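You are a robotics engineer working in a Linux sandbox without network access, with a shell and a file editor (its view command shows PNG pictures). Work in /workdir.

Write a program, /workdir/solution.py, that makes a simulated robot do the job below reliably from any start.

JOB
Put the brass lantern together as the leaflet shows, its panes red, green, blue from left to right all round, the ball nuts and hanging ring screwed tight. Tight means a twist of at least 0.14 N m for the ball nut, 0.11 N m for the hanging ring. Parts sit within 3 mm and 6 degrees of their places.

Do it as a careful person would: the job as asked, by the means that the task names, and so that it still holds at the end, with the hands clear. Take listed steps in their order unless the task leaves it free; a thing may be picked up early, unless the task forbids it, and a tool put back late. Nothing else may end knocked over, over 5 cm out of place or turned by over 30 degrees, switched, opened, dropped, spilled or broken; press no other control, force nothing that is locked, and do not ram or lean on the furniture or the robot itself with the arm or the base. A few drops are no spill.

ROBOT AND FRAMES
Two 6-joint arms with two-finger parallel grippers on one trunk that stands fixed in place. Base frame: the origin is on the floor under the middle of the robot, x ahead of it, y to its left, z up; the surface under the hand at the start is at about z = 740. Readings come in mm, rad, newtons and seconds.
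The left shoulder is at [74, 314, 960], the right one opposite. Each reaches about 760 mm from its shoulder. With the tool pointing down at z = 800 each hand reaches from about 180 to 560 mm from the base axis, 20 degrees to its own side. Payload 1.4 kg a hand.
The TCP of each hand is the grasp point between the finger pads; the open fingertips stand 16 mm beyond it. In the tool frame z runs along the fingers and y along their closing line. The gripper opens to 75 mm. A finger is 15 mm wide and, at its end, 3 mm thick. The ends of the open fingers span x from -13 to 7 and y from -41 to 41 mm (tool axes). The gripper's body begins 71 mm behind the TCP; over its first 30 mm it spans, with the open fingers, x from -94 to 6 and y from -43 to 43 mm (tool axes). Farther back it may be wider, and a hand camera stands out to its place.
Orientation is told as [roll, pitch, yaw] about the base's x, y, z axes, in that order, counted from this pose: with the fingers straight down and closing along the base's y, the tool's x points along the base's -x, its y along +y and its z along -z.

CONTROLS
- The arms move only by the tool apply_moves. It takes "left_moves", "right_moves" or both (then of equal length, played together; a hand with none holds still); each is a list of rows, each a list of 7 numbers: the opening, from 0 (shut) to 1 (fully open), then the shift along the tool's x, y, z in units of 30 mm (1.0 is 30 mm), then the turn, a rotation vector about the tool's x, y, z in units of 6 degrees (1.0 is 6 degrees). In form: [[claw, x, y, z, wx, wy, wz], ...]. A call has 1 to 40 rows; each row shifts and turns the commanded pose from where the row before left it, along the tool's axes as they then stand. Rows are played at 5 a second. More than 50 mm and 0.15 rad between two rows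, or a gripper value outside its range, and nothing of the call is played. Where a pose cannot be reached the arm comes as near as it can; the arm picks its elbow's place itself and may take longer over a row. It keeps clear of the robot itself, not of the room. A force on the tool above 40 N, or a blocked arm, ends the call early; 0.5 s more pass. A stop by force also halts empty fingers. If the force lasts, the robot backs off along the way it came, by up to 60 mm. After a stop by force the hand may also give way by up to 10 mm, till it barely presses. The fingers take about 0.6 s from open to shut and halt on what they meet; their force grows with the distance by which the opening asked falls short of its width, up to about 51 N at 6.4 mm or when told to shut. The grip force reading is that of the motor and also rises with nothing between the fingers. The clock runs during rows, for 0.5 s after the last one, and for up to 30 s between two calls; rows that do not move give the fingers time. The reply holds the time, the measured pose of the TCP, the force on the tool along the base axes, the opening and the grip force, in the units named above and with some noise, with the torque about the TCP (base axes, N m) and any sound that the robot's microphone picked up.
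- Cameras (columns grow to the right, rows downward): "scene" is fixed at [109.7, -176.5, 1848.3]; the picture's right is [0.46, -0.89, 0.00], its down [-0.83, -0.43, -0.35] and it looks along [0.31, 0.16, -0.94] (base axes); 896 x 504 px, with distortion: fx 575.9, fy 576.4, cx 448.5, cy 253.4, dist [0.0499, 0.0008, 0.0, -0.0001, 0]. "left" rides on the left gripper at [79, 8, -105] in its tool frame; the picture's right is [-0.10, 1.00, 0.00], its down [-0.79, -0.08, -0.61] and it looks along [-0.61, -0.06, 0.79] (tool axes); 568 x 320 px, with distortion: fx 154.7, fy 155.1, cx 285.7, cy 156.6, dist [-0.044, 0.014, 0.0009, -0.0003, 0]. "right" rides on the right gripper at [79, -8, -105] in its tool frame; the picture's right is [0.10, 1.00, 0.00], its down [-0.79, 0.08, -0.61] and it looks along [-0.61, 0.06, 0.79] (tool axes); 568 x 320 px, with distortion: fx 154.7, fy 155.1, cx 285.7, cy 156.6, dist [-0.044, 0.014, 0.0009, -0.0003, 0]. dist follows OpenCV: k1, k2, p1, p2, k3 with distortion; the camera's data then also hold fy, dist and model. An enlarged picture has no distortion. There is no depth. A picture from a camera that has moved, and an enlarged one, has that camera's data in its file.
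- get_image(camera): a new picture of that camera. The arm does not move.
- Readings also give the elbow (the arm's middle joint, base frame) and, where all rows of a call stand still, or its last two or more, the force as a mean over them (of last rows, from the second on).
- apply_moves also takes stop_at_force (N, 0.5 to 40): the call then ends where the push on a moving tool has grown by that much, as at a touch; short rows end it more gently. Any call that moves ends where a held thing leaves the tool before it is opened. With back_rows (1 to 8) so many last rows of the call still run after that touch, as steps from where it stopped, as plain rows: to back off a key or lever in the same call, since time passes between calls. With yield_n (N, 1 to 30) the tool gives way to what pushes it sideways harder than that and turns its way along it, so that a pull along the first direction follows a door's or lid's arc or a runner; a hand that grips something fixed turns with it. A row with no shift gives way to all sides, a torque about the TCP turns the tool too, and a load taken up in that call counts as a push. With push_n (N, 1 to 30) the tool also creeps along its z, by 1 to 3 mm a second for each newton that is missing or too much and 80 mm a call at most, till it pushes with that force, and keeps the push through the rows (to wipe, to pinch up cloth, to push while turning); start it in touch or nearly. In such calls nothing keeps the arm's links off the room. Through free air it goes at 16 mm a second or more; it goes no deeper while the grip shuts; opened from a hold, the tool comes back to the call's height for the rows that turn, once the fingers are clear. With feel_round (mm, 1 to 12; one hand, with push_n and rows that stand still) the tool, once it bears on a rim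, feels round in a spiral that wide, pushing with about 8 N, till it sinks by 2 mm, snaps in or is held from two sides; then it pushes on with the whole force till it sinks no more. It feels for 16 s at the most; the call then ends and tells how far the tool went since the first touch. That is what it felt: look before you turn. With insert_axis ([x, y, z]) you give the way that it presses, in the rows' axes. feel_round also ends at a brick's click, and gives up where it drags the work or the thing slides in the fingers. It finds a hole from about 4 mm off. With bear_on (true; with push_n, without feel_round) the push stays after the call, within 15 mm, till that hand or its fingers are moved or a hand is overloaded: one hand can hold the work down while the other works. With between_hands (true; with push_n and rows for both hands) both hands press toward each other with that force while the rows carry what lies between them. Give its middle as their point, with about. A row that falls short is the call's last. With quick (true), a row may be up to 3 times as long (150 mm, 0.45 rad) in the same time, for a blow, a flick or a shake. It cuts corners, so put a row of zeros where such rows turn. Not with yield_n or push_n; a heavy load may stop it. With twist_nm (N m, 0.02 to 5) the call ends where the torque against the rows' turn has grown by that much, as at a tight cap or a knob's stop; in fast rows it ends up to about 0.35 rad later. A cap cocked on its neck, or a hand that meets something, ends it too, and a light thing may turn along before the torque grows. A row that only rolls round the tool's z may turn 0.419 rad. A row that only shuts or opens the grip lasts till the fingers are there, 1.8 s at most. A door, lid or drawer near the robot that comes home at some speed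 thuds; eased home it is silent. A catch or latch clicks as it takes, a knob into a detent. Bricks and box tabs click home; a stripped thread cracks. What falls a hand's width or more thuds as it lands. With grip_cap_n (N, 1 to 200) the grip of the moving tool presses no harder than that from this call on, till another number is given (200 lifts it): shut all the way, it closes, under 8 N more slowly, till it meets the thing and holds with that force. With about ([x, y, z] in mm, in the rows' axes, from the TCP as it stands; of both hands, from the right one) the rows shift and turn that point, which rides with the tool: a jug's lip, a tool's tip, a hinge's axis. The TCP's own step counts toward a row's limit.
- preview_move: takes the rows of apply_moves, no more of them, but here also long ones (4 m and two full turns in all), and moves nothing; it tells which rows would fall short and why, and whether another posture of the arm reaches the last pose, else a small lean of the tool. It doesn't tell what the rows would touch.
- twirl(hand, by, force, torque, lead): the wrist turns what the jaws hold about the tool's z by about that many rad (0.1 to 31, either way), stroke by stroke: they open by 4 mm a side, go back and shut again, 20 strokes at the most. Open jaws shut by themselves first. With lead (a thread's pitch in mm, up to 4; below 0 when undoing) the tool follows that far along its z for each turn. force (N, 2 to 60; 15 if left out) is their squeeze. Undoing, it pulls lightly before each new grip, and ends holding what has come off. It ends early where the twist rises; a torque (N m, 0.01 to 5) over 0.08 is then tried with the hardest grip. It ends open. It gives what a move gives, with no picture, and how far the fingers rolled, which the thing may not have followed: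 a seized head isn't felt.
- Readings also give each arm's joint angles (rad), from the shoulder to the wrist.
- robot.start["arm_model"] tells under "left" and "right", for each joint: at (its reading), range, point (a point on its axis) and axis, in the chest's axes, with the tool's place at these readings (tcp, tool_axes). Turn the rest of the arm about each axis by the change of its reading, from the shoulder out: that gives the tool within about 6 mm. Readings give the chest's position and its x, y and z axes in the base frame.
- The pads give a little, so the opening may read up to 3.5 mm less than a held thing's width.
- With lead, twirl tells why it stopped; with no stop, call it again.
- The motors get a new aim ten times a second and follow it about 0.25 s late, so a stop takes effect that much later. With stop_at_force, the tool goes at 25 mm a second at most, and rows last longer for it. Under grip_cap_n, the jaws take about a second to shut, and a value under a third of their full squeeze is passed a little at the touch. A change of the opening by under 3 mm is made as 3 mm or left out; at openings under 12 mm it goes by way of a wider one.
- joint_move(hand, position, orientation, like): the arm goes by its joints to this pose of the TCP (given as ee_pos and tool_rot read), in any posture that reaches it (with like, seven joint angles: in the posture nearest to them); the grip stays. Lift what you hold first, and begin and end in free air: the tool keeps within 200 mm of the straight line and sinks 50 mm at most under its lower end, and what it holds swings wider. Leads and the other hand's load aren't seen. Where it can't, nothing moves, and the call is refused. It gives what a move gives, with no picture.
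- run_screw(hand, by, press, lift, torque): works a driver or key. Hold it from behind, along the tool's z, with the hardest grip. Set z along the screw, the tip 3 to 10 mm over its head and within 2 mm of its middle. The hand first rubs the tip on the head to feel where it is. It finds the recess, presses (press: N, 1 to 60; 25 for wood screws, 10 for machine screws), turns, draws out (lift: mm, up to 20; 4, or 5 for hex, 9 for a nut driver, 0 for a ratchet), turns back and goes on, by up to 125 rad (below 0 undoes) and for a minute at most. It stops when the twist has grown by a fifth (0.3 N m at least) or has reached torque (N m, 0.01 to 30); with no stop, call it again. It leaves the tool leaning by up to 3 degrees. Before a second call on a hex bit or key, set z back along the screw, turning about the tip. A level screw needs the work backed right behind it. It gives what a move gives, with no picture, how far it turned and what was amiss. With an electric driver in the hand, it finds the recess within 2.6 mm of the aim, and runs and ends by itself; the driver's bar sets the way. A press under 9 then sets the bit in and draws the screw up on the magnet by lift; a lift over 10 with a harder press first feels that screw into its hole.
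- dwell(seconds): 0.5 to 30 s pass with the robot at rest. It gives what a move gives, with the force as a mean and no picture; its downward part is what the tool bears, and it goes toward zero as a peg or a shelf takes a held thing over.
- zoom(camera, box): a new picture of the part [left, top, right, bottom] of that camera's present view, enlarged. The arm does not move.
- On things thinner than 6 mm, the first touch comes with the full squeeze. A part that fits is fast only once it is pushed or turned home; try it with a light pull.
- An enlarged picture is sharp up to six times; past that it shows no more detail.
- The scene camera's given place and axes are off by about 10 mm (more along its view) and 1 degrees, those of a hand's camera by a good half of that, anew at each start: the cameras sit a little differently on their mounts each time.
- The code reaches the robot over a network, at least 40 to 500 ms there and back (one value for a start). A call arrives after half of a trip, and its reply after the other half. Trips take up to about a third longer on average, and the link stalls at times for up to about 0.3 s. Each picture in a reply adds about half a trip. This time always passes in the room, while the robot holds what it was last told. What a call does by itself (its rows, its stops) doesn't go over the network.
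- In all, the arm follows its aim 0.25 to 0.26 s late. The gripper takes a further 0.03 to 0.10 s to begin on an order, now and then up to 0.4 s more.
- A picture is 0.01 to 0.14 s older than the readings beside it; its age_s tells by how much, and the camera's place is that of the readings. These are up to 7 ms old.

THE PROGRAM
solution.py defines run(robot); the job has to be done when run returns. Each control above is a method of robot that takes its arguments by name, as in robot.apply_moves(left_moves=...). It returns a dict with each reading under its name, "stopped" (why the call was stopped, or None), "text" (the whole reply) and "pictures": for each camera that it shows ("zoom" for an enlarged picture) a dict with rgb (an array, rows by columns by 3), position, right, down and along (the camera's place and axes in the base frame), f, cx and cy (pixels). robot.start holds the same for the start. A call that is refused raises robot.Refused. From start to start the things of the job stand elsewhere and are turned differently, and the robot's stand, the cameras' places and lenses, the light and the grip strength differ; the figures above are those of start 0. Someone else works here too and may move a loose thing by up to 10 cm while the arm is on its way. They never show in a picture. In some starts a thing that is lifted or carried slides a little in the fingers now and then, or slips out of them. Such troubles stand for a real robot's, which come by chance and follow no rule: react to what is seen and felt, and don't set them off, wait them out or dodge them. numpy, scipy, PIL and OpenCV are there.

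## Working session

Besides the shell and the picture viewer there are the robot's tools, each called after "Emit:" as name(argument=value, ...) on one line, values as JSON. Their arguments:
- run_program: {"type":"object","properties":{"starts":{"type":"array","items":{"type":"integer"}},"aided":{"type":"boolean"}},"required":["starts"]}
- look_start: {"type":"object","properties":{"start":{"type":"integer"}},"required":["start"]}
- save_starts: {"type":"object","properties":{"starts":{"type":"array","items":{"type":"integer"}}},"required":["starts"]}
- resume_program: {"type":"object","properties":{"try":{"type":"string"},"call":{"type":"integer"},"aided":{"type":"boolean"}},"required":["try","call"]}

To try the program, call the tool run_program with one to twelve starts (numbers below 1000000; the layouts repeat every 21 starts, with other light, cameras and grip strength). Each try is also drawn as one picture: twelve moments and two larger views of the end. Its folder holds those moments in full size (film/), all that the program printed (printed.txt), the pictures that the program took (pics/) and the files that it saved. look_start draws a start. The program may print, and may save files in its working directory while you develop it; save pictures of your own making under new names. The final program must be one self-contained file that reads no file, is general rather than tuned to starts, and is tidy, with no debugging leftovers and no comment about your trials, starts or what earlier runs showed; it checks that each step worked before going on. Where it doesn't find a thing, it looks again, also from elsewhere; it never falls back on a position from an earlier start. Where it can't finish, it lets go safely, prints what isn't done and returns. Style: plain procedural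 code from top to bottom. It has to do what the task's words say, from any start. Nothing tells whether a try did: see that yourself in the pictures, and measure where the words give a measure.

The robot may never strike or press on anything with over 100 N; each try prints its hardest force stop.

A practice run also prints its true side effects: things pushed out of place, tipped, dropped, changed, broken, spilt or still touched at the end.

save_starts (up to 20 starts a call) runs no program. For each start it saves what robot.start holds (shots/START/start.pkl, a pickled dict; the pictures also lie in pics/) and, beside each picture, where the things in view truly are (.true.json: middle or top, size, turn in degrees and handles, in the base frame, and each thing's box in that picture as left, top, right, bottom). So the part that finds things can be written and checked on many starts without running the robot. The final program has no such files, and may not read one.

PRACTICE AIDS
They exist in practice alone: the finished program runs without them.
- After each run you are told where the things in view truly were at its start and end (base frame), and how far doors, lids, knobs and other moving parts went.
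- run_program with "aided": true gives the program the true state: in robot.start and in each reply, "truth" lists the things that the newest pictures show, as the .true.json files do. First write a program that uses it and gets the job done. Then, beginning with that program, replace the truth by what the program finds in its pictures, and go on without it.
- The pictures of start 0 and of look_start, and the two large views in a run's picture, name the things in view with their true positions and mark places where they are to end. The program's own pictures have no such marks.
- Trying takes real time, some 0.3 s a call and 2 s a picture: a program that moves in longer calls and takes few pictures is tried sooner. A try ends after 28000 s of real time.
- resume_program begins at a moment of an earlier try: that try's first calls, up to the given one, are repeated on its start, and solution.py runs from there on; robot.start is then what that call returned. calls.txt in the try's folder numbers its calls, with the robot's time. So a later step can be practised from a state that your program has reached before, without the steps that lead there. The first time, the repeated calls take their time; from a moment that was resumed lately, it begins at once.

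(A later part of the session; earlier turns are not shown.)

```bash
cd /workdir/dev/src; cat 50_vision.py
```

```text
# ---------------------------------------------------------------- pictures

def camera_pose(hand, q, errors=None):
    errors = arms[hand]['errors'] if errors is None else errors
    return true_links(hand, q, errors)[2] @ arms[hand]['mount'] @ twist(errors[12:])


def lens_of(picture):
    return np.array([[picture['f'], 0, picture['cx']], [0, picture.get('fy') or picture['f'], picture['cy']], [0, 0, 1]])


def project(lens, local):
    return local[..., :2] / np.maximum(local[..., 2:], 1e-3) * np.diag(lens)[:2] + lens[:2, 2]


def tints_of(rgb):
    """Log ratios of red to green and of green to blue."""
    logs = np.log(cv2.GaussianBlur(rgb.astype(np.float32), (0, 0), 1.0) + 6)
    return logs[..., :2] - logs[..., 1:]


def above(values, level):
    return np.clip((values - level) / 0.16 + 0.5, 0, 1)


def make_view(hand, picture):
    """A picture made ready for fitting: its edge features, colour masks and what the grippers hide."""
    logs = np.log(cv2.GaussianBlur(picture['rgb'].astype(np.float32), (0, 0), 0.7) + 25)
    tints = tints_of(picture['rgb']) - arms[hand]['wood']
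    red, yellow = tints[..., 0], tints[..., 1]
    masks = {'brass': above(yellow, 0.2) * above(red, -0.15), 'pink': above(red, 0.12) * above(-yellow, 0.24),
             'red': above(red - 0.3 * yellow, 0.13) * above(-yellow, -0.15) * above(yellow, -0.45),
             'green': above(0.5 * yellow - red, 0.16) * above(yellow, -0.3) * above(-red, 0.1),
             'blue': above(-yellow, 0.42) * above(-red, 0.05)}
    blinds = []
    for owner in SIDE:
        tool, half = tool_pose(owner), gap(owner) / 2
        finger = FINGER_BLIND['faces'] + Y * half
        faces = np.concatenate([finger, finger[:, ::-1] * (1, -1, 1), BODY_BLIND['faces']])
        blinds.append(apply(tool, faces))
    q = read_joints(hand)
    view = {'hand': hand, 'q': q, 'camera': camera_pose(hand, q), 'lens': lens_of(picture), 'tints': tints,
            'features': 2 * logs - logs.mean(2, keepdims=True), 'blinds': np.concatenate(blinds)}
    seen = 1 - cover(view, view['blinds'])
    view['masks'] = {name: ((mask - 0.5) * seen).astype(np.float32) for name, mask in masks.items()}
    return view


def cover(view, faces):
    """Mask of the pixels that the faces cover."""
    mask = np.zeros(view['tints'].shape[:2], np.uint8)
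    local = apply(inv(view['camera']), faces)
    for corners in project(view['lens'], local[local[..., 2].min(1) > 10]):
        cv2.fillConvexPoly(mask, corners.round().astype(np.int32), 1)
    return mask


def snap(hand, target, radius):
    """An enlarged view that holds a ball of this radius round the target."""
    whole = arms[hand]['picture']
    size = np.array(whole['rgb'].shape[1::-1], float)
    local = apply(inv(camera_pose(hand, read_joints(hand))), [target])
    middle = cv2.projectPoints(local, np.zeros(3), np.zeros(3), lens_of(whole), np.array(whole['dist'], float))[0].ravel()
    half = size * np.clip(whole['f'] * radius * norm(local) / local[0, 2] ** 2 / size[1], 1 / 12, 0.49)
    middle = np.clip(middle, half, size - half)
    reply = call('zoom', camera=hand, box=np.r_[middle - half, middle + half].tolist())
    return make_view(hand, reply['pictures']['zoom'])


def pointing(direction):
    """Turn(s) that take z into the direction."""
    return spin(unit(np.cross(Z, direction)), np.arccos(np.clip(direction[..., 2], -1, 1)))


def take_viewpoint(hand, target, distance, side, spread=0.35, unlike=(), margin=20.0, ignore=(), keep_off=()):
    """Moves the camera to about that distance and side of the target, with the fingers out of the way."""
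    random, count = job['random'], 2500
    sides = unit(unit(np.asarray(side, float)) + random.normal(size=(count, 3)) * spread)
    distances = distance * random.uniform(0.9, 1.35, count)
    rays = unit(np.c_[random.uniform(-0.38, -0.24, count), random.uniform(-0.4, 0.4, count), np.ones(count)])
    eyes = target + sides * distances[:, None]
    tools = at(eyes) @ pointing(-sides) @ spin(Z, random.uniform(-PI, PI, count)) @ inv(pointing(rays))
    tools = tools @ at(-arms[hand]['mount'][:3, 3])
    q = joints_for(hand, tools)
    costs = norm(sides - unit(np.asarray(side, float)), axis=1) * 0.5 / spread + 2 * distances / distance
    costs += 0.4 * abs(q - arms[hand]['goal']).max(1)
    if len(unlike):
        costs -= 3 * norm((q[:, None] - unlike) * (1, 1, 1, 1, 1, 0.6), axis=2).min(1)
    sight = target + sides[:, None] * np.linspace(25, 0.7 * distance, 7)[:, None]
    costs += np.clip(15 - distance_to(obstacles(hand, ignore), sight).min(1), 0, 25) / 10
    blocks = np.array([*obstacles(hand), *keep_off])
    crowded = distance_to(blocks, apply(tools, [(0, 0, 0), (85, 0, -118), (-44, 0, -110)])).min(1) < margin + 20
    best = np.argsort(costs + 100 * (leeway(q) < 0) + 10 * crowded)[:300]
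    tools, q = tools[best], q[best]
    costs = costs[best] + penalties(hand, tools[:, None], gap(hand), blocks, margin, margin + 10, load=load_points(hand))
    for _ in range(4):
        if costs.min() < np.inf and travel(hand, tools[costs.argmin()]):
            return True
        costs += 3 * (norm(q - q[costs.argmin()], axis=1) < 0.5)
    return False


# ---------------------------------------------------------------- fitting models to pictures

def hidden(points, faces):
    """Which points lie behind one of the faces; both are given in the camera's axes."""
    volume = (faces[:, 0] * np.cross(faces[:, 1], faces[:, 2])).sum(1)
    facing = (volume < -1e-6) & (faces[..., 2].max(1) > 0)
    faces, volume = faces[facing], volume[facing, None]
    points = (points - 0.6 * unit(points)).astype(np.float32)
    a, b, c = (points @ (np.cross(faces[:, k - 1], faces[:, k]) / volume).T.astype(np.float32) for k in range(3))
    return ((np.minimum(np.minimum(a, b), c) > 0) & (a + b + c > 1)).any(1)


def outline(model, pose, spacing, creases=True):
    """Points along the edges that the model shows at this pose in the camera's axes, and their directions."""
    facing = (model['normals'] * (inv(pose)[:3, 3] - model['edges'][:, :1])).sum(2) > 0
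    edges = apply(pose, model['edges'][(facing[:, 0] != facing[:, 1]) | (model['sharp'] & facing.all(1) & creases)])
    spans = edges[:, 1] - edges[:, 0]
    marks = np.r_[0, np.cumsum(norm(np.cross(spans, unit(edges[:, 0])), axis=1) + 1e-9)]
    spots = np.arange(spacing / 2, marks[-1], spacing)
    index = np.searchsorted(marks, spots, 'right') - 1
    shares = (spots - marks[index]) / np.diff(marks)[index]
    return edges[index, 0] + spans[index] * shares[:, None], spans[index]


def sample(image, pixels):
    pixels = pixels.astype(np.float32)
    return cv2.remap(image, pixels[..., 0], pixels[..., 1], cv2.INTER_LINEAR)


def probes(view, part, pose, inset):
    """Points of the part's body, points just inside its silhouette and points just outside, in its own axes."""
    model, local = GLASS if part['kind'] == 'pane' else MODELS[part['kind']], inv(view['camera']) @ pose
    points, spans = outline(model, local, SIZE[part['kind']] / 9, creases=False)
    steps = inset * unit(np.cross(points, spans))
    faces = apply(local, model['faces'])
    left, right = hidden(9 * (points + steps), faces), hidden(9 * (points - steps), faces)
    steps *= np.where(left, 1, -1)[:, None]
    inner, outer = (apply(inv(local), (points + sign * steps)[left != right]) for sign in (1, -1))
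    middles = model['faces'].mean(1)
    areas = np.cumsum(norm(np.cross(*np.diff(model['faces'], axis=1).swapaxes(0, 1)), axis=1))
    return middles[np.searchsorted(areas, np.linspace(0.02, 0.98, 16) * areas[-1])], inner, outer


def mask_mean(view, part, poses, points):
    pixels = project(view['lens'], apply(inv(view['camera']) @ poses, points))
    return sample(view['masks'][part['colour']], pixels).mean(-1) if len(points) else np.zeros(len(poses))


def contrast(view, part, poses, points):
    """How well the part's silhouette at each of the poses matches its colour in the picture, up to 1."""
    body, inner, outer = (mask_mean(view, part, poses, each) for each in points)
    return 0.4 * body + 0.7 * inner - 0.9 * outer


def scan(view, part, middle, reach, rests, step=4.0):
    """Tries the resting poses all over a disc of the table; gives the likely poses, the best first."""
    x, y = combos(*[np.arange(-reach, reach + 1, step)] * 2)
    places = at(np.c_[x + middle[0], y + middle[1], 0 * x][np.hypot(x, y) <= reach])
    found, scores = [np.zeros((0, 4, 4))], [[]]
    for rest in rests:
        points = probes(view, part, shift(middle[0], middle[1]) @ rest, 2.5)
        poses = places[mask_mean(view, part, places, apply(rest, points[0])) > 0.15] @ rest
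        if len(poses):
            score = contrast(view, part, poses, points)
            best = np.argsort(-score)[:40]
            found.append(poses[best])
            scores.append(score[best])
    return np.concatenate(found)[np.argsort(-np.concatenate(scores))]


def climb(views, part, pose, spread, rounds=7):
    """Improves the silhouette's match by ever finer random steps about the part's middle."""
    middle, score = shift(z=HEIGHT[part['kind']] / 2), 0.0
    for stage in range(rounds):
        if stage % 3 == 0:
            points = [probes(view, part, pose, 2.5 - 0.2 * stage) for view in views]
        steps = job['random'].normal(size=(200, 6)) * spread * 0.7 ** stage
        steps[0] = 0
        pivot = at((pose @ middle)[:3, 3])
        poses = pivot @ twist(steps) @ inv(pivot) @ pose
        scores = np.mean([contrast(view, part, poses, each) for view, each in zip(views, points)], 0)
        pose, score = pivot @ twist(steps[np.argsort(-scores)[:8]].mean(0)) @ inv(pivot) @ pose, scores.max()
    return pose, score


def edge_samples(view, camera, model, pose, faces, width):
    """Visible points on the model's edges, how a push moves them across, and the picture's edges near them."""
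    lens, local = view['lens'], inv(camera) @ pose
    points, spans = outline(model, local, 5 * norm(local[:3, 3]) / lens[0, 0])
    pixels = project(lens, points)
    keep = (pixels > 4).all(1) & (pixels < np.array(view['tints'].shape[1::-1]) - 5).all(1) & (points[:, 2] > 20)
    keep[keep] = ~hidden(points[keep], faces)
    points, pixels = points[keep], pixels[keep]
    if not keep.any():
        return np.zeros((0, 3)), np.zeros((0, 3)), np.zeros((0, 1)), np.zeros((0, 1))
    planes = np.cross(points, spans[keep])
    planes /= norm(planes[:, :2], axis=1, keepdims=True) + 1e-9
    across, steps = planes[:, None, :2], np.arange(-width - 2, width + 3)[:, None]
    profile = np.mean([sample(view['features'], pixels[:, None] + across * steps + along * across[..., ::-1] * (1, -1))
                       for along in (-1.5, 0, 1.5)], 0)
    slope = norm(profile[:, 2:] - profile[:, :-2], axis=2)
    before, here, after = slope[:, :-2], slope[:, 1:-1], slope[:, 2:]
    peaks = (here > before) & (here >= after) & (here > 0.05)
    offsets = steps[2:-2, 0] + peaks * 0.5 * (before - after) / np.minimum(before - 2 * here + after, -1e-6)
    pushes = planes * lens[0, 0] / points[:, 2:] @ camera[:3, :3].T
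    return apply(camera, points), pushes, offsets, peaks * here ** 2 / (here ** 2 + 0.04)


def body(model, pose, pivot, slack, turn):
    """Something to fit: it may shift by about slack and turn by about turn, in the axes of the pivot."""
    return {'model': model, 'pose': pose, 'pivot': pivot, 'sigma': np.r_[slack * np.ones(3), turn * np.ones(3)]}


def fit(views, bodies, blurs=(3, 2, 1.4, 1), shakes=None):
    """Lays the bodies' edges on those in all views. Moves the bodies, and notes how well each is borne out."""
    shakes = shakes or [0.5] * len(views)
    nodes = bodies + [body(None, view['camera'], view['camera'], shake, shake * 0.2 * DEG) for view, shake in zip(views, shakes)]
    prior = np.concatenate([node['sigma'] for node in nodes]) ** -2.0
    state = np.zeros((len(nodes), 6))
    for blur in blurs:
        poses = [node['pivot'] @ twist(six) @ inv(node['pivot']) @ node['pose'] for node, six in zip(nodes, state)]
        solids = np.concatenate([apply(pose, each['model']['faces']) for each, pose in zip(bodies, poses)])
        terms = []
        for eye, view in enumerate(views, len(bodies)):
            faces = np.concatenate([apply(inv(poses[eye]), solids), apply(inv(view['camera']), view['blinds'])])
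            for index, each in enumerate(bodies):
                points, pushes, offsets, weights = edge_samples(view, poses[eye], each['model'], poses[index], faces, int(3 * blur) + 2)
                slopes = np.zeros((len(points), len(nodes), 6))
                for node, sign in ((index, 1), (eye, -1)):
                    pivot = nodes[node]['pivot'] @ at(state[node, :3])
                    local = sign * pushes @ pivot[:3, :3]
                    slopes[:, node] = np.c_[local, np.cross(apply(inv(pivot), points), local)]
                terms.append((index, slopes.reshape(len(points), state.size), offsets, weights))
        step = np.zeros(state.size)
        for _ in range(6):
            normal, pull, support = np.diag(prior), -prior * (state.ravel() + step), [[] for _ in bodies]
            for index, slopes, offsets, weights in terms:
                misses = offsets - (slopes @ step)[:, None]
                shares = weights * np.exp(-0.5 * (misses / blur) ** 2)
                shares /= shares.sum(1, keepdims=True) + 0.25
                normal += slopes.T @ (slopes * shares.sum(1, keepdims=True)) / (2 * blur ** 2)
                pull += slopes.T @ (shares * misses).sum(1) / (2 * blur ** 2)
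                support[index].extend(shares.sum(1))
            step += np.linalg.solve(normal, pull)
        state += step.reshape(-1, 6)
    for each, six, values in zip(bodies, state, support):
        each['pose'] = each['pivot'] @ twist(six) @ inv(each['pivot']) @ each['pose']
        each['score'] = sum(values) / (len(values) + 10)


def loose_body(kind, pose, slack=4.0, turn=5 * DEG):
    turns = turn * np.array([1, 1, 0.001 if kind in ROUND else 1])
    return body(MODELS[kind], pose, pose @ shift(z=HEIGHT[kind] / 2), slack, turns)


def with_holes_right(views, kind, pose):
    """Of the two turns that a hexagon allows, the one in which the studs or their holes show in the pictures."""
    marks, support = MARKS[kind], []
    for turned in (pose, pose @ CORNERS[1]):
        values = []
        for view in views:
            faces = apply(inv(view['camera']), np.concatenate([apply(turned, MODELS[kind]['faces']), view['blinds']]))
            _, _, offsets, weights = edge_samples(view, view['camera'], marks, turned, faces, 4)
            values.extend((weights * (abs(offsets) < 2.5)).max(1))
        support.append(sum(values) / (len(values) + 5))
    return pose @ CORNERS[int(support[1] > support[0])]
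```

```bash
cd /workdir/dev/src; cat 60_find.py
```

```text
# ---------------------------------------------------------------- calibrating the arms on the frame

ERROR_SIZES = np.r_[np.array([1.5, 1.5, 1.5, 4, 2, 1.5]) * DEG, 12, 12, 6, np.array([0.5, 0.5, 0.3]) * DEG,
                    5, 5, 5, [0.5 * DEG] * 3]
FRAME_MIDDLE = shift(z=80)


def on_table(x, y, yaw):
    return shift(x, y, TABLE) @ spin(Z, yaw)


def middle_of(part):
    return (pose_of(part) @ shift(z=HEIGHT[part['kind']] / 2))[:3, 3]


def calibrate():
    """Finds the errors of both arms, and the frame's places, that explain all sightings of the frame."""
    sightings = job['sightings']

    def misfit(values):
        errors, places = values[:36].reshape(2, 18), values[36:].reshape(-1, 3)
        misses = [errors.ravel()]
        for hand, own in zip(SIDE, errors * ERROR_SIZES):
            if sightings[hand]:
                q, seen, stage = (np.array(column) for column in zip(*sightings[hand]))
                miss = inv(on_table(*places[stage].T) @ FRAME_MIDDLE) @ camera_pose(hand, q, own) @ seen @ FRAME_MIDDLE
                misses.append((untwist(miss) / np.repeat([0.7, 0.15 * DEG], 3)).ravel())
        return np.concatenate(misses)

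    guess = np.r_[np.ravel([arms[hand]['errors'] / ERROR_SIZES for hand in SIDE]), np.ravel(job['places'])]
    values = least_squares(misfit, guess, loss='soft_l1', f_scale=2, x_scale='jac', max_nfev=25).x
    for hand, own in zip(SIDE, values[:36].reshape(2, 18)):
        arms[hand]['errors'] = own * ERROR_SIZES
    job['places'] = list(values[36:].reshape(-1, 3))
    job['frame']['pose'] = on_table(*job['places'][-1])


def match_frame(view, middle, reach, yaws):
    """The frame's pose as this view alone shows it, or None."""
    best = None
    poses = scan(view, job['frame'], middle, reach, on_table(0, 0, yaws), step=5.0)
    for pose in poses[:30:10]:
        pose, _ = climb([view], job['frame'], pose, np.r_[5, 5, 5, [2.5 * DEG] * 3], rounds=9)
        found = loose_body('frame', pose, 10.0)
        fit([view], [found], shakes=[0.01])
        if best is None or found['score'] > best['score']:
            best = found
        if best['score'] > 0.52:
            break
    return best['pose'] if best and best['score'] > 0.42 else None


def find_frame():
    """Looks over the table with either hand until the frame shows."""
    for hand, x, y in (('left', 490, 0), ('right', 490, 0), ('left', 350, 150), ('right', 450, -250), ('left', 490, 250)) * 2:
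        spot = np.array([x, y, TABLE + 60])
        if take_viewpoint(hand, spot, 380, (-0.5, 0.4 * SIDE[hand], 0.8), margin=40):
            pose = match_frame(snap(hand, spot, 230), spot, 220, around(48)[:8])
            if pose is not None:
                job['frame']['pose'], job['studs known'] = pose, False
                job['parts'][:1] = [job['frame']]
                return
        park(hand)
    raise RuntimeError('the frame was not found')


def sight_frame(hand, count):
    """Takes views of the frame from postures that differ as much as they can, and calibrates on them."""
    frame, sightings, views = job['frame'], job['sightings'][hand], []
    for _ in range(count + 4):
        if len(views) == count:
            break
        middle, known = middle_of(frame), len(sightings) >= 3
        side = unit(shoulder(hand)[:3, 3] - middle) + Z * 0.6
        if not take_viewpoint(hand, middle, 280, side, 0.6, [q for q, _, _ in sightings], 25 if known else 40, [frame]):
            continue
        view = snap(hand, middle, 105 if known else 135)
        yaw = heading_of(frame['pose'][:3, 0])
        reach, yaws = (20, np.arange(-2, 3) * 4 * DEG) if known and views else (60, np.arange(-4, 4) * 7.5 * DEG)
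        pose = match_frame(view, middle, reach, yaw + yaws)
        if pose is not None:
            sightings.append((view['q'], inv(view['camera']) @ pose, len(job['places']) - 1))
            views.append(view)
            calibrate()
    if len(views) < max(count - 2, 1):
        return False
    for view, (_, seen, _) in zip(views, sightings[-len(views):]):
        set_camera(view, frame['pose'] @ inv(seen))
    if not job['studs known']:
        turned = with_holes_right(views, 'frame', frame['pose'])
        job['places'][-1][2], job['studs known'] = heading_of(turned[:3, 0]), True
        frame['pose'] = turned
    del sightings[-len(views):]
    for view in views:
        set_camera(view, camera_pose(hand, view['q']))
        found = loose_body('frame', frame['pose'])
        fit([view], [found], shakes=[0.01])
        sightings.append((view['q'], inv(view['camera']) @ found['pose'], len(job['places']) - 1))
    calibrate()
    return True


def set_camera(view, camera):
    view.update(camera=camera, blinds=apply(camera @ inv(view['camera']), view['blinds']))


def park(hand):
    travel(hand, shift(260, 420 * SIDE[hand], 975) @ DOWN)


def set_up(robot):
    job.update(robot=robot, readings=robot.start, parts=[], places=[], sightings={hand: [] for hand in SIDE},
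               frame={'kind': 'frame', 'colour': 'brass'}, random=np.random.default_rng(0),
               room=[block(400, 900, 0, 900, shift(570)), block(200, 900, 0, 1100, shift(850))])
    job['studs known'] = False
    for hand in SIDE:
        picture = robot.start['pictures'][hand]
        camera = at(picture['position'])
        camera[:3, :3] = Rotation.from_matrix(np.c_[picture['right'], picture['down'], picture['along']]).as_matrix()
        x, y = combos(np.linspace(220, 380, 15), np.linspace(100, 500, 25) * SIDE[hand])
        pixels = project(lens_of(picture), apply(inv(camera), np.c_[x, y, 0 * x + TABLE]))
        wood = np.median(sample(tints_of(picture['rgb']), pixels[None])[0], axis=0)
        arms[hand] = {'errors': np.zeros(18), 'mount': inv(read_pose(hand)) @ camera, 'picture': picture,
                      'wood': wood, 'opening': 75.0, 'part': None}
        restart(hand)


# ---------------------------------------------------------------- finding the loose parts

PARTS = ([('crown', 'brass'), ('dome', 'brass'), ('cup', 'brass'), ('candle', 'pink')]
         + [('pane', colour) for colour in ('red', 'green', 'blue')] * 2 + [('ring', 'brass')] + [('nut', 'brass')] * 3)
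# The ways a part may rest: its tilt in degrees, its roll about its own axis, the headings to try, its lowest point.
RESTS = {
    'crown': [(0, 0, around(36)[:6], 14)],
    'dome': [(0, 0, around(24)[:4], 5)],
    'cup': [(0, 0, [0], 5)],
    'candle': [(0, 0, [0], 4), (90, 0, around(16), 4)],
    'pane': [(0, 0, around(24)[:12], 8)],
    'ring': [(0, 0, around(12)[:6], 4), (97, 90, around(16), 4), (76, 0, around(16), 4),
             (82, 45, around(16), 4), (82, -45, around(16), 4)],
    'nut': [(0, 0, [0], 4), (100, 0, around(16), 4)],
}


def grounded(kind, poses, level):
    """The poses, with the part's middle over the origin and its lowest point at that level."""
    corners = apply(poses, MODELS[kind]['faces'].reshape(-1, 3))
    middles = apply(poses, [Z * HEIGHT[kind] / 2])[..., 0, :]
    return shift(-middles[..., 0], -middles[..., 1], level - corners[..., 2].min(-1)) @ poses


def rests_of(kind):
    return np.concatenate([grounded(kind, spin(Z, headings) @ spin(Y, tilt * DEG) @ spin(Z, roll * DEG), TABLE + level)
                           for tilt, roll, headings, level in RESTS[kind]])


def mask_out(views, part):
    """Takes the pixels of a known part out of the search for others."""
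    for view in views:
        seen = 1 - cv2.dilate(cover(view, apply(pose_of(part), MODELS[part['kind']]['faces'])), np.ones((3, 3)))
        for mask in view['masks'].values():
            mask *= seen


def in_sight(view, part, pose):
    """The share of the part that lies in the picture and is not masked out."""
    points = MODELS[part['kind']]['faces'].mean(1)
    pixels = project(view['lens'], apply(inv(view['camera']) @ pose, points))
    return (sample(view['masks'][part['colour']], pixels[None]) != 0).mean()


def rating(views, part, pose):
    """The part's contrast at this pose, over the views that show it; and those views."""
    shares = [in_sight(view, part, pose) for view in views]
    showing = [view for view, share in zip(views, shares) if share > 0.5]
    total = sum(contrast(view, part, pose[None], probes(view, part, pose, 2.5))[0] for view in showing)
    return total / (sum(share for share in shares if share > 0.5) + 0.3 * (len(views) > 2) + 1e-3), showing


def match(views, part, spots, reach, tries=4):
    """The pose near the spots that shows the part best in the views, and its contrast."""
    kind, rests = part['kind'], rests_of(part['kind'])
    guesses = [(*rating(views, part, pose), pose) for view, spot in zip(views, spots)
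               for pose in distinct(scan(view, part, spot, reach, rests), kind, tries)]
    best = 0.0, None
    for score, showing, pose in sorted(guesses, key=lambda guess: -guess[0])[:2 * tries]:
        if showing and score > best[0] - 0.3:
            pose, _ = climb(showing, part, pose, np.r_[3, 3, 3, np.array(WOBBLE.get(kind, (4, 4, 6))) * DEG])
            best = max(best, (rating(views, part, pose)[0], pose), key=lambda guess: guess[0])
    return best[::-1]


WOBBLE = {'pane': (1, 1, 5), 'crown': (2, 2, 4), 'nut': (12, 12, 12), 'ring': (12, 12, 12)}


def distinct(poses, kind, count):
    """The first poses that are not merely small shifts of earlier ones."""
    kept = []
    ends = apply(poses, [(0, 0, 0), (0, 0, HEIGHT[kind])])
    for _ in range(count):
        if len(poses):
            kept.append(poses[0])
            far = norm(ends - ends[0], axis=2).max(1) > 14
            poses, ends = poses[far], ends[far]
    return kept


def survey(spots, side, parts):
    """Looks at the spots from that side and searches the pictures for the parts. Gives those not found."""
    views, seen = [], []
    for spot in spots:
        hand = 'left' if spot[1] > -30 else 'right'
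        if arms[hand]['part'] is None and take_viewpoint(hand, spot, 350, side, 0.2):
            views.append(snap(hand, spot, 125))
            seen.append(spot)
    job['parts'] = [known for known in job['parts'] if not any(known is part for part in parts)]
    for known in job['parts']:
        mask_out(views, known)
    missing = []
    for part in parts:
        pose, score = match(views, part, seen, 190)
        if score > 0.45:
            found = loose_body(part['kind'], pose, 3.0, 3 * DEG)
            showing = rating(views, part, pose)[1]
            fit(showing, [found], shakes=[1.0] * len(showing))
            part.update(pose=found['pose'], score=found['score'])
            job['parts'].append(part)
            mask_out(views, part)
        else:
            missing.append(part)
    return missing


def find_parts(missing):
    for x, side in ((490, (-0.5, 0, 0.85)), (420, (-0.15, 0, 1)), (560, (-0.7, 0, 0.7))):
        if missing:
            missing = survey([np.array([x, y, TABLE + 30]) for y in range(-520, 561, 135)], side, missing)
    if missing:
        raise RuntimeError('not found: ' + ', '.join(part['kind'] for part in missing))


def map_room():
    """Replaces the unknown space over the table by the rack's holders, the leaflet and what lies behind."""
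    panes = [part['pose'] for part in job['parts'] if part['kind'] == 'pane']
    x, y = np.median(panes, axis=0)[:2, 3]
    leaflet = shift(x + 115, y - 550, TABLE) @ spin(Y, 22 * DEG) @ shift(100)
    job.update(holders=panes, table_edge=x - 325,
               room=[block(100, 300, 0, 330, leaflet), block(200, 900, 0, 1100, shift(x + 470))]
               + [block(23, 12, 0, 20, pose) for pose in panes])


def others_masked(view, part):
    for known in job['parts']:
        if known is not part and not any(known is arm['part'] for arm in arms.values()):
            mask_out([view], known)
    return view


def locate(hand, part):
    """Measures the part from close by, searching for it if it has moved. Gives the view."""
    kind = part['kind']
    for attempt, reach in enumerate((25, 130, 25, 200, 25, 0, 25, 25)):
        middle = middle_of(part)
        side = unit(shoulder(hand)[:3, 3] - middle) @ spin(Z, job['random'].choice((-0.7, 0.7)))[:3, :3] + 0.5 * Z
        if not reach:
            find_parts([part])
        elif take_viewpoint(hand, middle, 165 + SIZE[kind] + 0.7 * reach, side, 0.3, ignore=[part]):
            view = others_masked(snap(hand, middle, SIZE[kind] + min(reach, 130)), part)
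            pose, score = match([view], part, [middle], reach)
            if score > 0.45:
                found = loose_body(kind, pose)
                fit([view], [found], shakes=[0.01])
                part['pose'] = found['pose']
                if reach == 25 and found['score'] > 0.35:
                    return view
    raise RuntimeError('the %s could not be measured' % kind)
```

```bash
cd /workdir/dev/src; cat 70_grip.py
```

```text
# ---------------------------------------------------------------- picking and putting down

WIDTH = {'frame': 24.5, 'cup': 45, 'candle': 36, 'pane': 5, 'crown': 28.5, 'dome': 22, 'nut': 21.5, 'ring': 21.5}
SQUEEZE = {'frame': 60, 'cup': 20, 'candle': 20, 'pane': 25, 'crown': 60, 'dome': 60, 'nut': 25, 'ring': 25}
SPARE = 18.0
# The heights over its seat at which a part is steered on the way in.
STAGES = {'cup': (138, 60, 11), 'candle': (136, 27), 'pane': (116,), 'crown': (21,), 'dome': (42, 13),
          'nut': (13,), 'ring': (13,)}


def grip_poses(point, yaw, pitch, depth):
    """Tool poses that put the fingertips that deep past the point. They close level and lean about that line."""
    return point @ spin(Z, yaw) @ spin(Y, pitch) @ DOWN @ shift(1, 0, depth - 16)


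def grips_on(kind):
    """The ways to hold a part for setting it in, as tool poses in its axes, and what each costs."""
    if kind == 'pane':
        yaw, pitch, offset = combos([0, PI], np.linspace(-0.7, 0.7, 15), [-4, 0, 4, 8])
        return grip_poses(shift(z=102), yaw, pitch, 8) @ shift(offset), abs(pitch) + 0.03 * abs(offset)
    if kind == 'crown':
        side, yaw, pitch = combos(np.arange(6), [-PI / 2, PI / 2], np.linspace(-0.6, 0.6, 7))
        return grip_poses(SIDES[side] @ shift(52.4, 0, 4), yaw, pitch, 6), 1.5 * abs(pitch)
    if kind in ('nut', 'ring'):
        yaw = around(24 if kind == 'nut' else 2)
        return shift(z=19) @ spin(Z, yaw) @ DOWN, 0 * yaw
    height, depth, pitches = {'cup': (20, 4, np.linspace(-0.45, -0.25, 5)), 'candle': (55, 7, np.linspace(-0.8, 0.8, 9)),
                              'dome': (79, 5, np.linspace(-0.9, 0.9, 10))}[kind]
    yaw, pitch = combos(around(24), pitches)
    return grip_poses(shift(z=height), yaw, pitch, depth), 0.5 * abs(pitch)


def seats_like(kind, seat):
    """All poses in the frame that are as good as this seat."""
    return seat @ spin(Z, around({'pane': 2, 'crown': 3, 'dome': 6}.get(kind, 24)))


def within_reach(hand, seat):
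    """The ring's seat, leaning toward the shoulder as little as the wrist needs at that height."""
    pose = job['frame']['pose'] @ seat
    toward = heading_of(apply(inv(pose), [shoulder(hand)[:3, 3]])[0])
    leans = shift(z=9) @ spin(Z, toward) @ spin(Y, np.arange(8) * DEG)
    fits = joints_for(hand, pose @ leans @ shift(z=33) @ spin(Z, PI) @ DOWN)[:, 3] < HIGHEST[3] - 0.005
    return seat @ leans[fits.argmax()] @ spin(Z, -toward) @ shift(z=-9)


def seat_costs(hand, part, seats, grips):
    """The cost of setting the part in at each of the seats (columns) with each of the grips (rows)."""
    kind = part['kind']
    heights = shift(z=np.array([STAGES[kind][0] + 5, min(STAGES[kind][0], 25), 3]))
    routes = (job['frame']['pose'] @ seats[:, None] @ heights) @ grips[:, None, None]
    _, first, same = np.unique(routes[:, :, 0].reshape(-1, 16).round(2) + 0.0, axis=0, return_index=True, return_inverse=True)
    tight = (-4, 3) if kind == 'cup' else (-1, 6)
    costs = penalties(hand, routes.reshape(-1, 3, 4, 4)[first], WIDTH[kind] + 3, obstacles(hand, [part], False), *tight)
    return costs[same.ravel()].reshape(len(grips), len(seats))


def lowest_point(part):
    return apply(part['pose'], MODELS[part['kind']]['faces'].reshape(-1, 3))[:, 2].min()


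def pick_costs(hand, part, grips, width, ignore=()):
    tools = part['pose'] @ grips
    routes = np.stack([tools @ shift(z=-45), tools @ shift(z=-20), tools, shift(z=35) @ tools], 1)
    ground = lowest_point(part) - (8 if part['kind'] == 'crown' else 0)
    return penalties(hand, routes, width + SPARE, obstacles(hand, [part, *ignore], False), 0, 10, ground)


def holds(hand, width):
    return max(width - 5, 0.8) < gap(hand) < width + 4


def grasp(hand, part, grip, width, views):
    """Checks the part's place once more from just before it, and shuts the fingers on it."""
    kind = part['kind']
    set_fingers(hand, width + SPARE)
    if not travel(hand, part['pose'] @ grip @ shift(z=-45)):
        return False
    near = snap(hand, middle_of(part), SIZE[kind] + 20)
    found = loose_body(kind, part['pose'])
    fit([near], [found], (5, 3, 2, 1.4, 1), [0.01])
    if found['score'] < 0.3:
        return False
    fit([near] + views, [found], shakes=[0.01] + [1.5] * len(views))
    part.update(pose=found['pose'], grip=grip)
    tool = part['pose'] @ grip
    take_up_slack(hand)
    if glide(hand, tool @ shift(z=-20)):
        settle(hand, tool @ shift(z=-20))
        glide(hand, tool, pace=0.2)
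        set_fingers(hand, 0, grip_cap_n=SQUEEZE[kind])
        if holds(hand, width):
            arms[hand]['part'] = part
            return True
    let_go(hand, width + SPARE, -Z @ tool[:3, :3].T * 45)
    return False


def let_go(hand, opening, retreat):
    arms[hand]['part'] = None
    set_fingers(hand, opening)
    glide(hand, at(retreat) @ goal_pose(hand))


def lift(hand, width):
    glide(hand, shift(z=35) @ goal_pose(hand), pace=0.2)
    return still_holds(hand, width)


def still_holds(hand, width):
    """Tells whether the part is still in the fingers; if not, notes where to look for it."""
    part = arms[hand]['part']
    if holds(hand, width):
        return True
    below = (tool_pose(hand) @ inv(part['grip']))[:3, 3]
    part['pose'], arms[hand]['part'] = shift(below[0], below[1], TABLE), None
    return False


def pick_for(hand, part, seat, view):
    """Picks the part with a grip that lets it be set in. Gives None if there is no such grip."""
    kind = part['kind']
    grips, own_costs = grips_on(kind)
    for skew in np.array([0, 3, -3, 6, -6, 10, -10] if kind == 'pane' else [0]) * DEG:
        skewed = grips @ shift(z=8) @ spin(X, skew) @ shift(z=-8)
        costs = own_costs + pick_costs(hand, part, skewed, WIDTH[kind])
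        best = np.argsort(costs)[:min(np.isfinite(costs).sum(), 120)]
        if len(best):
            costs = costs[best] + seat_costs(hand, part, seats_like(kind, seat), grips[best]).min(1)
            if costs.min() < np.inf:
                choice = best[costs.argmin()]
                held = grasp(hand, part, skewed[choice], WIDTH[kind], [view])
                part['grip'] = grips[choice]
                return held and lift(hand, WIDTH[kind])
    return None


def free_spots(hand, part):
    """The places on the table before this arm that lie farthest from other things."""
    x, y = combos(job['table_edge'] + np.arange(100, 201, 25), SIDE[hand] * np.arange(100, 481, 20))
    spots = np.c_[x, y, 0 * x + TABLE]
    room = distance_to(obstacles(hand, [part], False), spots + 15 * Z)
    merit = np.minimum(room, 130) - 0.3 * abs(norm(spots[:, :2] - shoulder(hand)[:2, 3], axis=1) - 300)
    return distinct(at(spots[np.argsort(-merit)]), 'nut', 4)


def stand_up(hand, part, view):
    """Brings a part that lies or is hard to reach to a free spot, as nearly upright as the wrist can turn it."""
    kind, axis = part['kind'], part['pose'][:3, 2]
    height, width = {'ring': (32.5, 39), 'nut': (8, 21.5), 'candle': (42, 36), 'cup': (14, 45), 'dome': (79, 22)}[kind]
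    if kind in ROUND and abs(axis[2]) < 0.9:
        part['pose'] = at(part['pose'][:3, 3]) @ spin(Z, heading_of(axis)) @ spin(Y, tilt_of(part['pose']))
    yaws = [-PI / 2, PI / 2] if kind == 'ring' else around(24)
    grips = grip_poses(shift(z=height), *combos(yaws, np.arange(-2.5, 2.51, 0.1)), 5)
    tools = part['pose'] @ grips
    grips = grips[(tools[:, 2, 2] < -0.5) & (abs(tools[:, 2, 1]) < 0.45)]
    costs = pick_costs(hand, part, grips, width)
    if not np.isfinite(costs).any():
        small = [each for each in job['parts'] if each['kind'] in ('nut', 'ring') and 'seat' not in each]
        costs = pick_costs(hand, part, grips, width, small)
    costs += 6 * abs((part['pose'] @ grips)[:, 2, 1])
    grips, costs = grips[costs < np.inf], costs[costs < np.inf]
    if not len(grips):
        return False
    best = np.argsort(costs + 3 * grips[:, 2, 2])[:30]
    tips = np.array([0, -9, 9, -18, 18, -27, 27, -97, 97]) * DEG
    index, tip = combos(best, tips)
    leaning = grounded(kind, spin(grips[index, :3, 1], tip), 1.0)
    usable = (leaning @ grips[index])[:, 2, 2] < -0.4
    index, tip, leaning = index[usable], tip[usable], leaning[usable]
    choice, heading, spot = combos(np.arange(len(index)), around(12), np.arange(4))
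    rests = np.array(free_spots(hand, part))[spot] @ spin(Z, heading) @ leaning[choice]
    tools = rests @ grips[index[choice]]
    costs = costs[index[choice]] + 8 * np.minimum(abs(tip[choice]), 1) + 0.1 * spot
    routes = np.stack([shift(z=30) @ tools, tools, tools @ shift(z=-45)], 1)
    costs += penalties(hand, routes, width + SPARE, obstacles(hand, [part], False), 0, 12)
    best = costs.argmin()
    if costs[best] == np.inf or not grasp(hand, part, grips[index[choice[best]]], width, [view]) or not lift(hand, width):
        return False
    return put_down(hand, rests[best], width)


def put_down(hand, rest, width):
    part = arms[hand]['part']
    tool = rest @ part['grip']
    if not travel(hand, shift(z=30) @ tool) and holds(hand, width):
        raise RuntimeError('no way to put the %s down' % part['kind'])
    settle(hand, shift(z=30) @ tool)
    glide(hand, shift(z=-2) @ tool, pace=0.15)
    if not still_holds(hand, width):
        return False
    part['pose'] = rest
    let_go(hand, width + SPARE, -45 * tool[:3, 2])
    return True


# ---------------------------------------------------------------- bringing the frame within reach

def work_place():
    """A free spot where both hands reach over the finished lantern."""
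    x, y = combos(max(285, job['table_edge'] + 80) + np.arange(0, 31, 10), np.arange(90, 181, 10))
    blocks = np.array([row for part in job['parts'] if part is not job['frame']
                       for row in placed(BLOCKS[part['kind']], part['pose'])])
    crowding = np.clip(135 - distance_to(blocks, np.c_[x, y, 0 * x + TABLE + 15]), 0, None)
    best = (np.hypot(x - 285, y - 160) + 3 * crowding).argmin()
    return np.array([x[best], y[best], TABLE])


def pull_frame(step):
    """Slides the frame by a post, by that step or as much of it as an arm can."""
    frame, options = job['frame'], []
    post, yaw, pitch = combos(np.arange(6), [0, PI], np.linspace(-1, 1, 21))
    grips = grip_poses(CORNERS[post] @ shift(63.5, 0, 72), yaw, pitch, 12)
    trailing = 1 - (frame['pose'] @ CORNERS[post])[:, :3, 0] @ unit(step)
    for hand in SIDE:
        tools = frame['pose'] @ grips
        costs = trailing + penalties(hand, tools[:, None] @ shift(z=np.array([-45, -20, 0])), WIDTH['frame'] + SPARE,
                                     obstacles(hand, (), False), 2, 8)
        for share in (1, 0.7, 0.4):
            routes = at(np.linspace(0, 1.05 * share, 5)[:, None] * step) @ tools[:, None]
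            routes = np.concatenate([routes, routes[:, -1:] @ shift(z=-50)], 1)
            total = costs + 5 * (1 - share) + penalties(hand, routes, WIDTH['frame'], obstacles(hand, [frame], False), 8, 25)
            options.append((total.min(), hand, grips[total.argmin()], share))
    cost, hand, grip, share = min(options, key=lambda option: option[0])
    if cost == np.inf:
        raise RuntimeError('the frame cannot be reached')
    park(other(hand))
    if grasp(hand, frame, grip, WIDTH['frame'], []):
        start = tool_pose(hand)
        glide(hand, at(step * share + 10 * unit(step)) @ goal_pose(hand), pace=0.2)
        play(hand, paced(hand, np.linspace(arms[hand]['goal'], read_joints(hand), 5), 0.15))
        frame['pose'] = at((tool_pose(hand) - start)[:3, 3] * (1, 1, 0)) @ frame['pose']
        let_go(hand, WIDTH['frame'] + SPARE, -50 * start[:3, 2])
    follow_frame(hand, 1)


def follow_frame(hand, count):
    """Measures the frame anew after it has been moved."""
    for _ in range(3):
        pose = job['frame']['pose']
        job['places'].append(np.r_[pose[:2, 3], heading_of(pose[:3, 0])])
        if sight_frame(hand, count):
            return
        find_frame()
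    raise RuntimeError('the frame could not be measured')


def fetch_frame():
    end = work_place()
    for _ in range(6):
        step = end - job['frame']['pose'][:3, 3]
        if norm(step) < 25:
            break
        pull_frame(step * (1, 0, 0) if step[0] < -60 and abs(step[1]) > 30 else step)
    job['studs known'] = False
    for hand in SIDE:
        park(other(hand))
        if not sight_frame(hand, 4):
            follow_frame(hand, 4)
```

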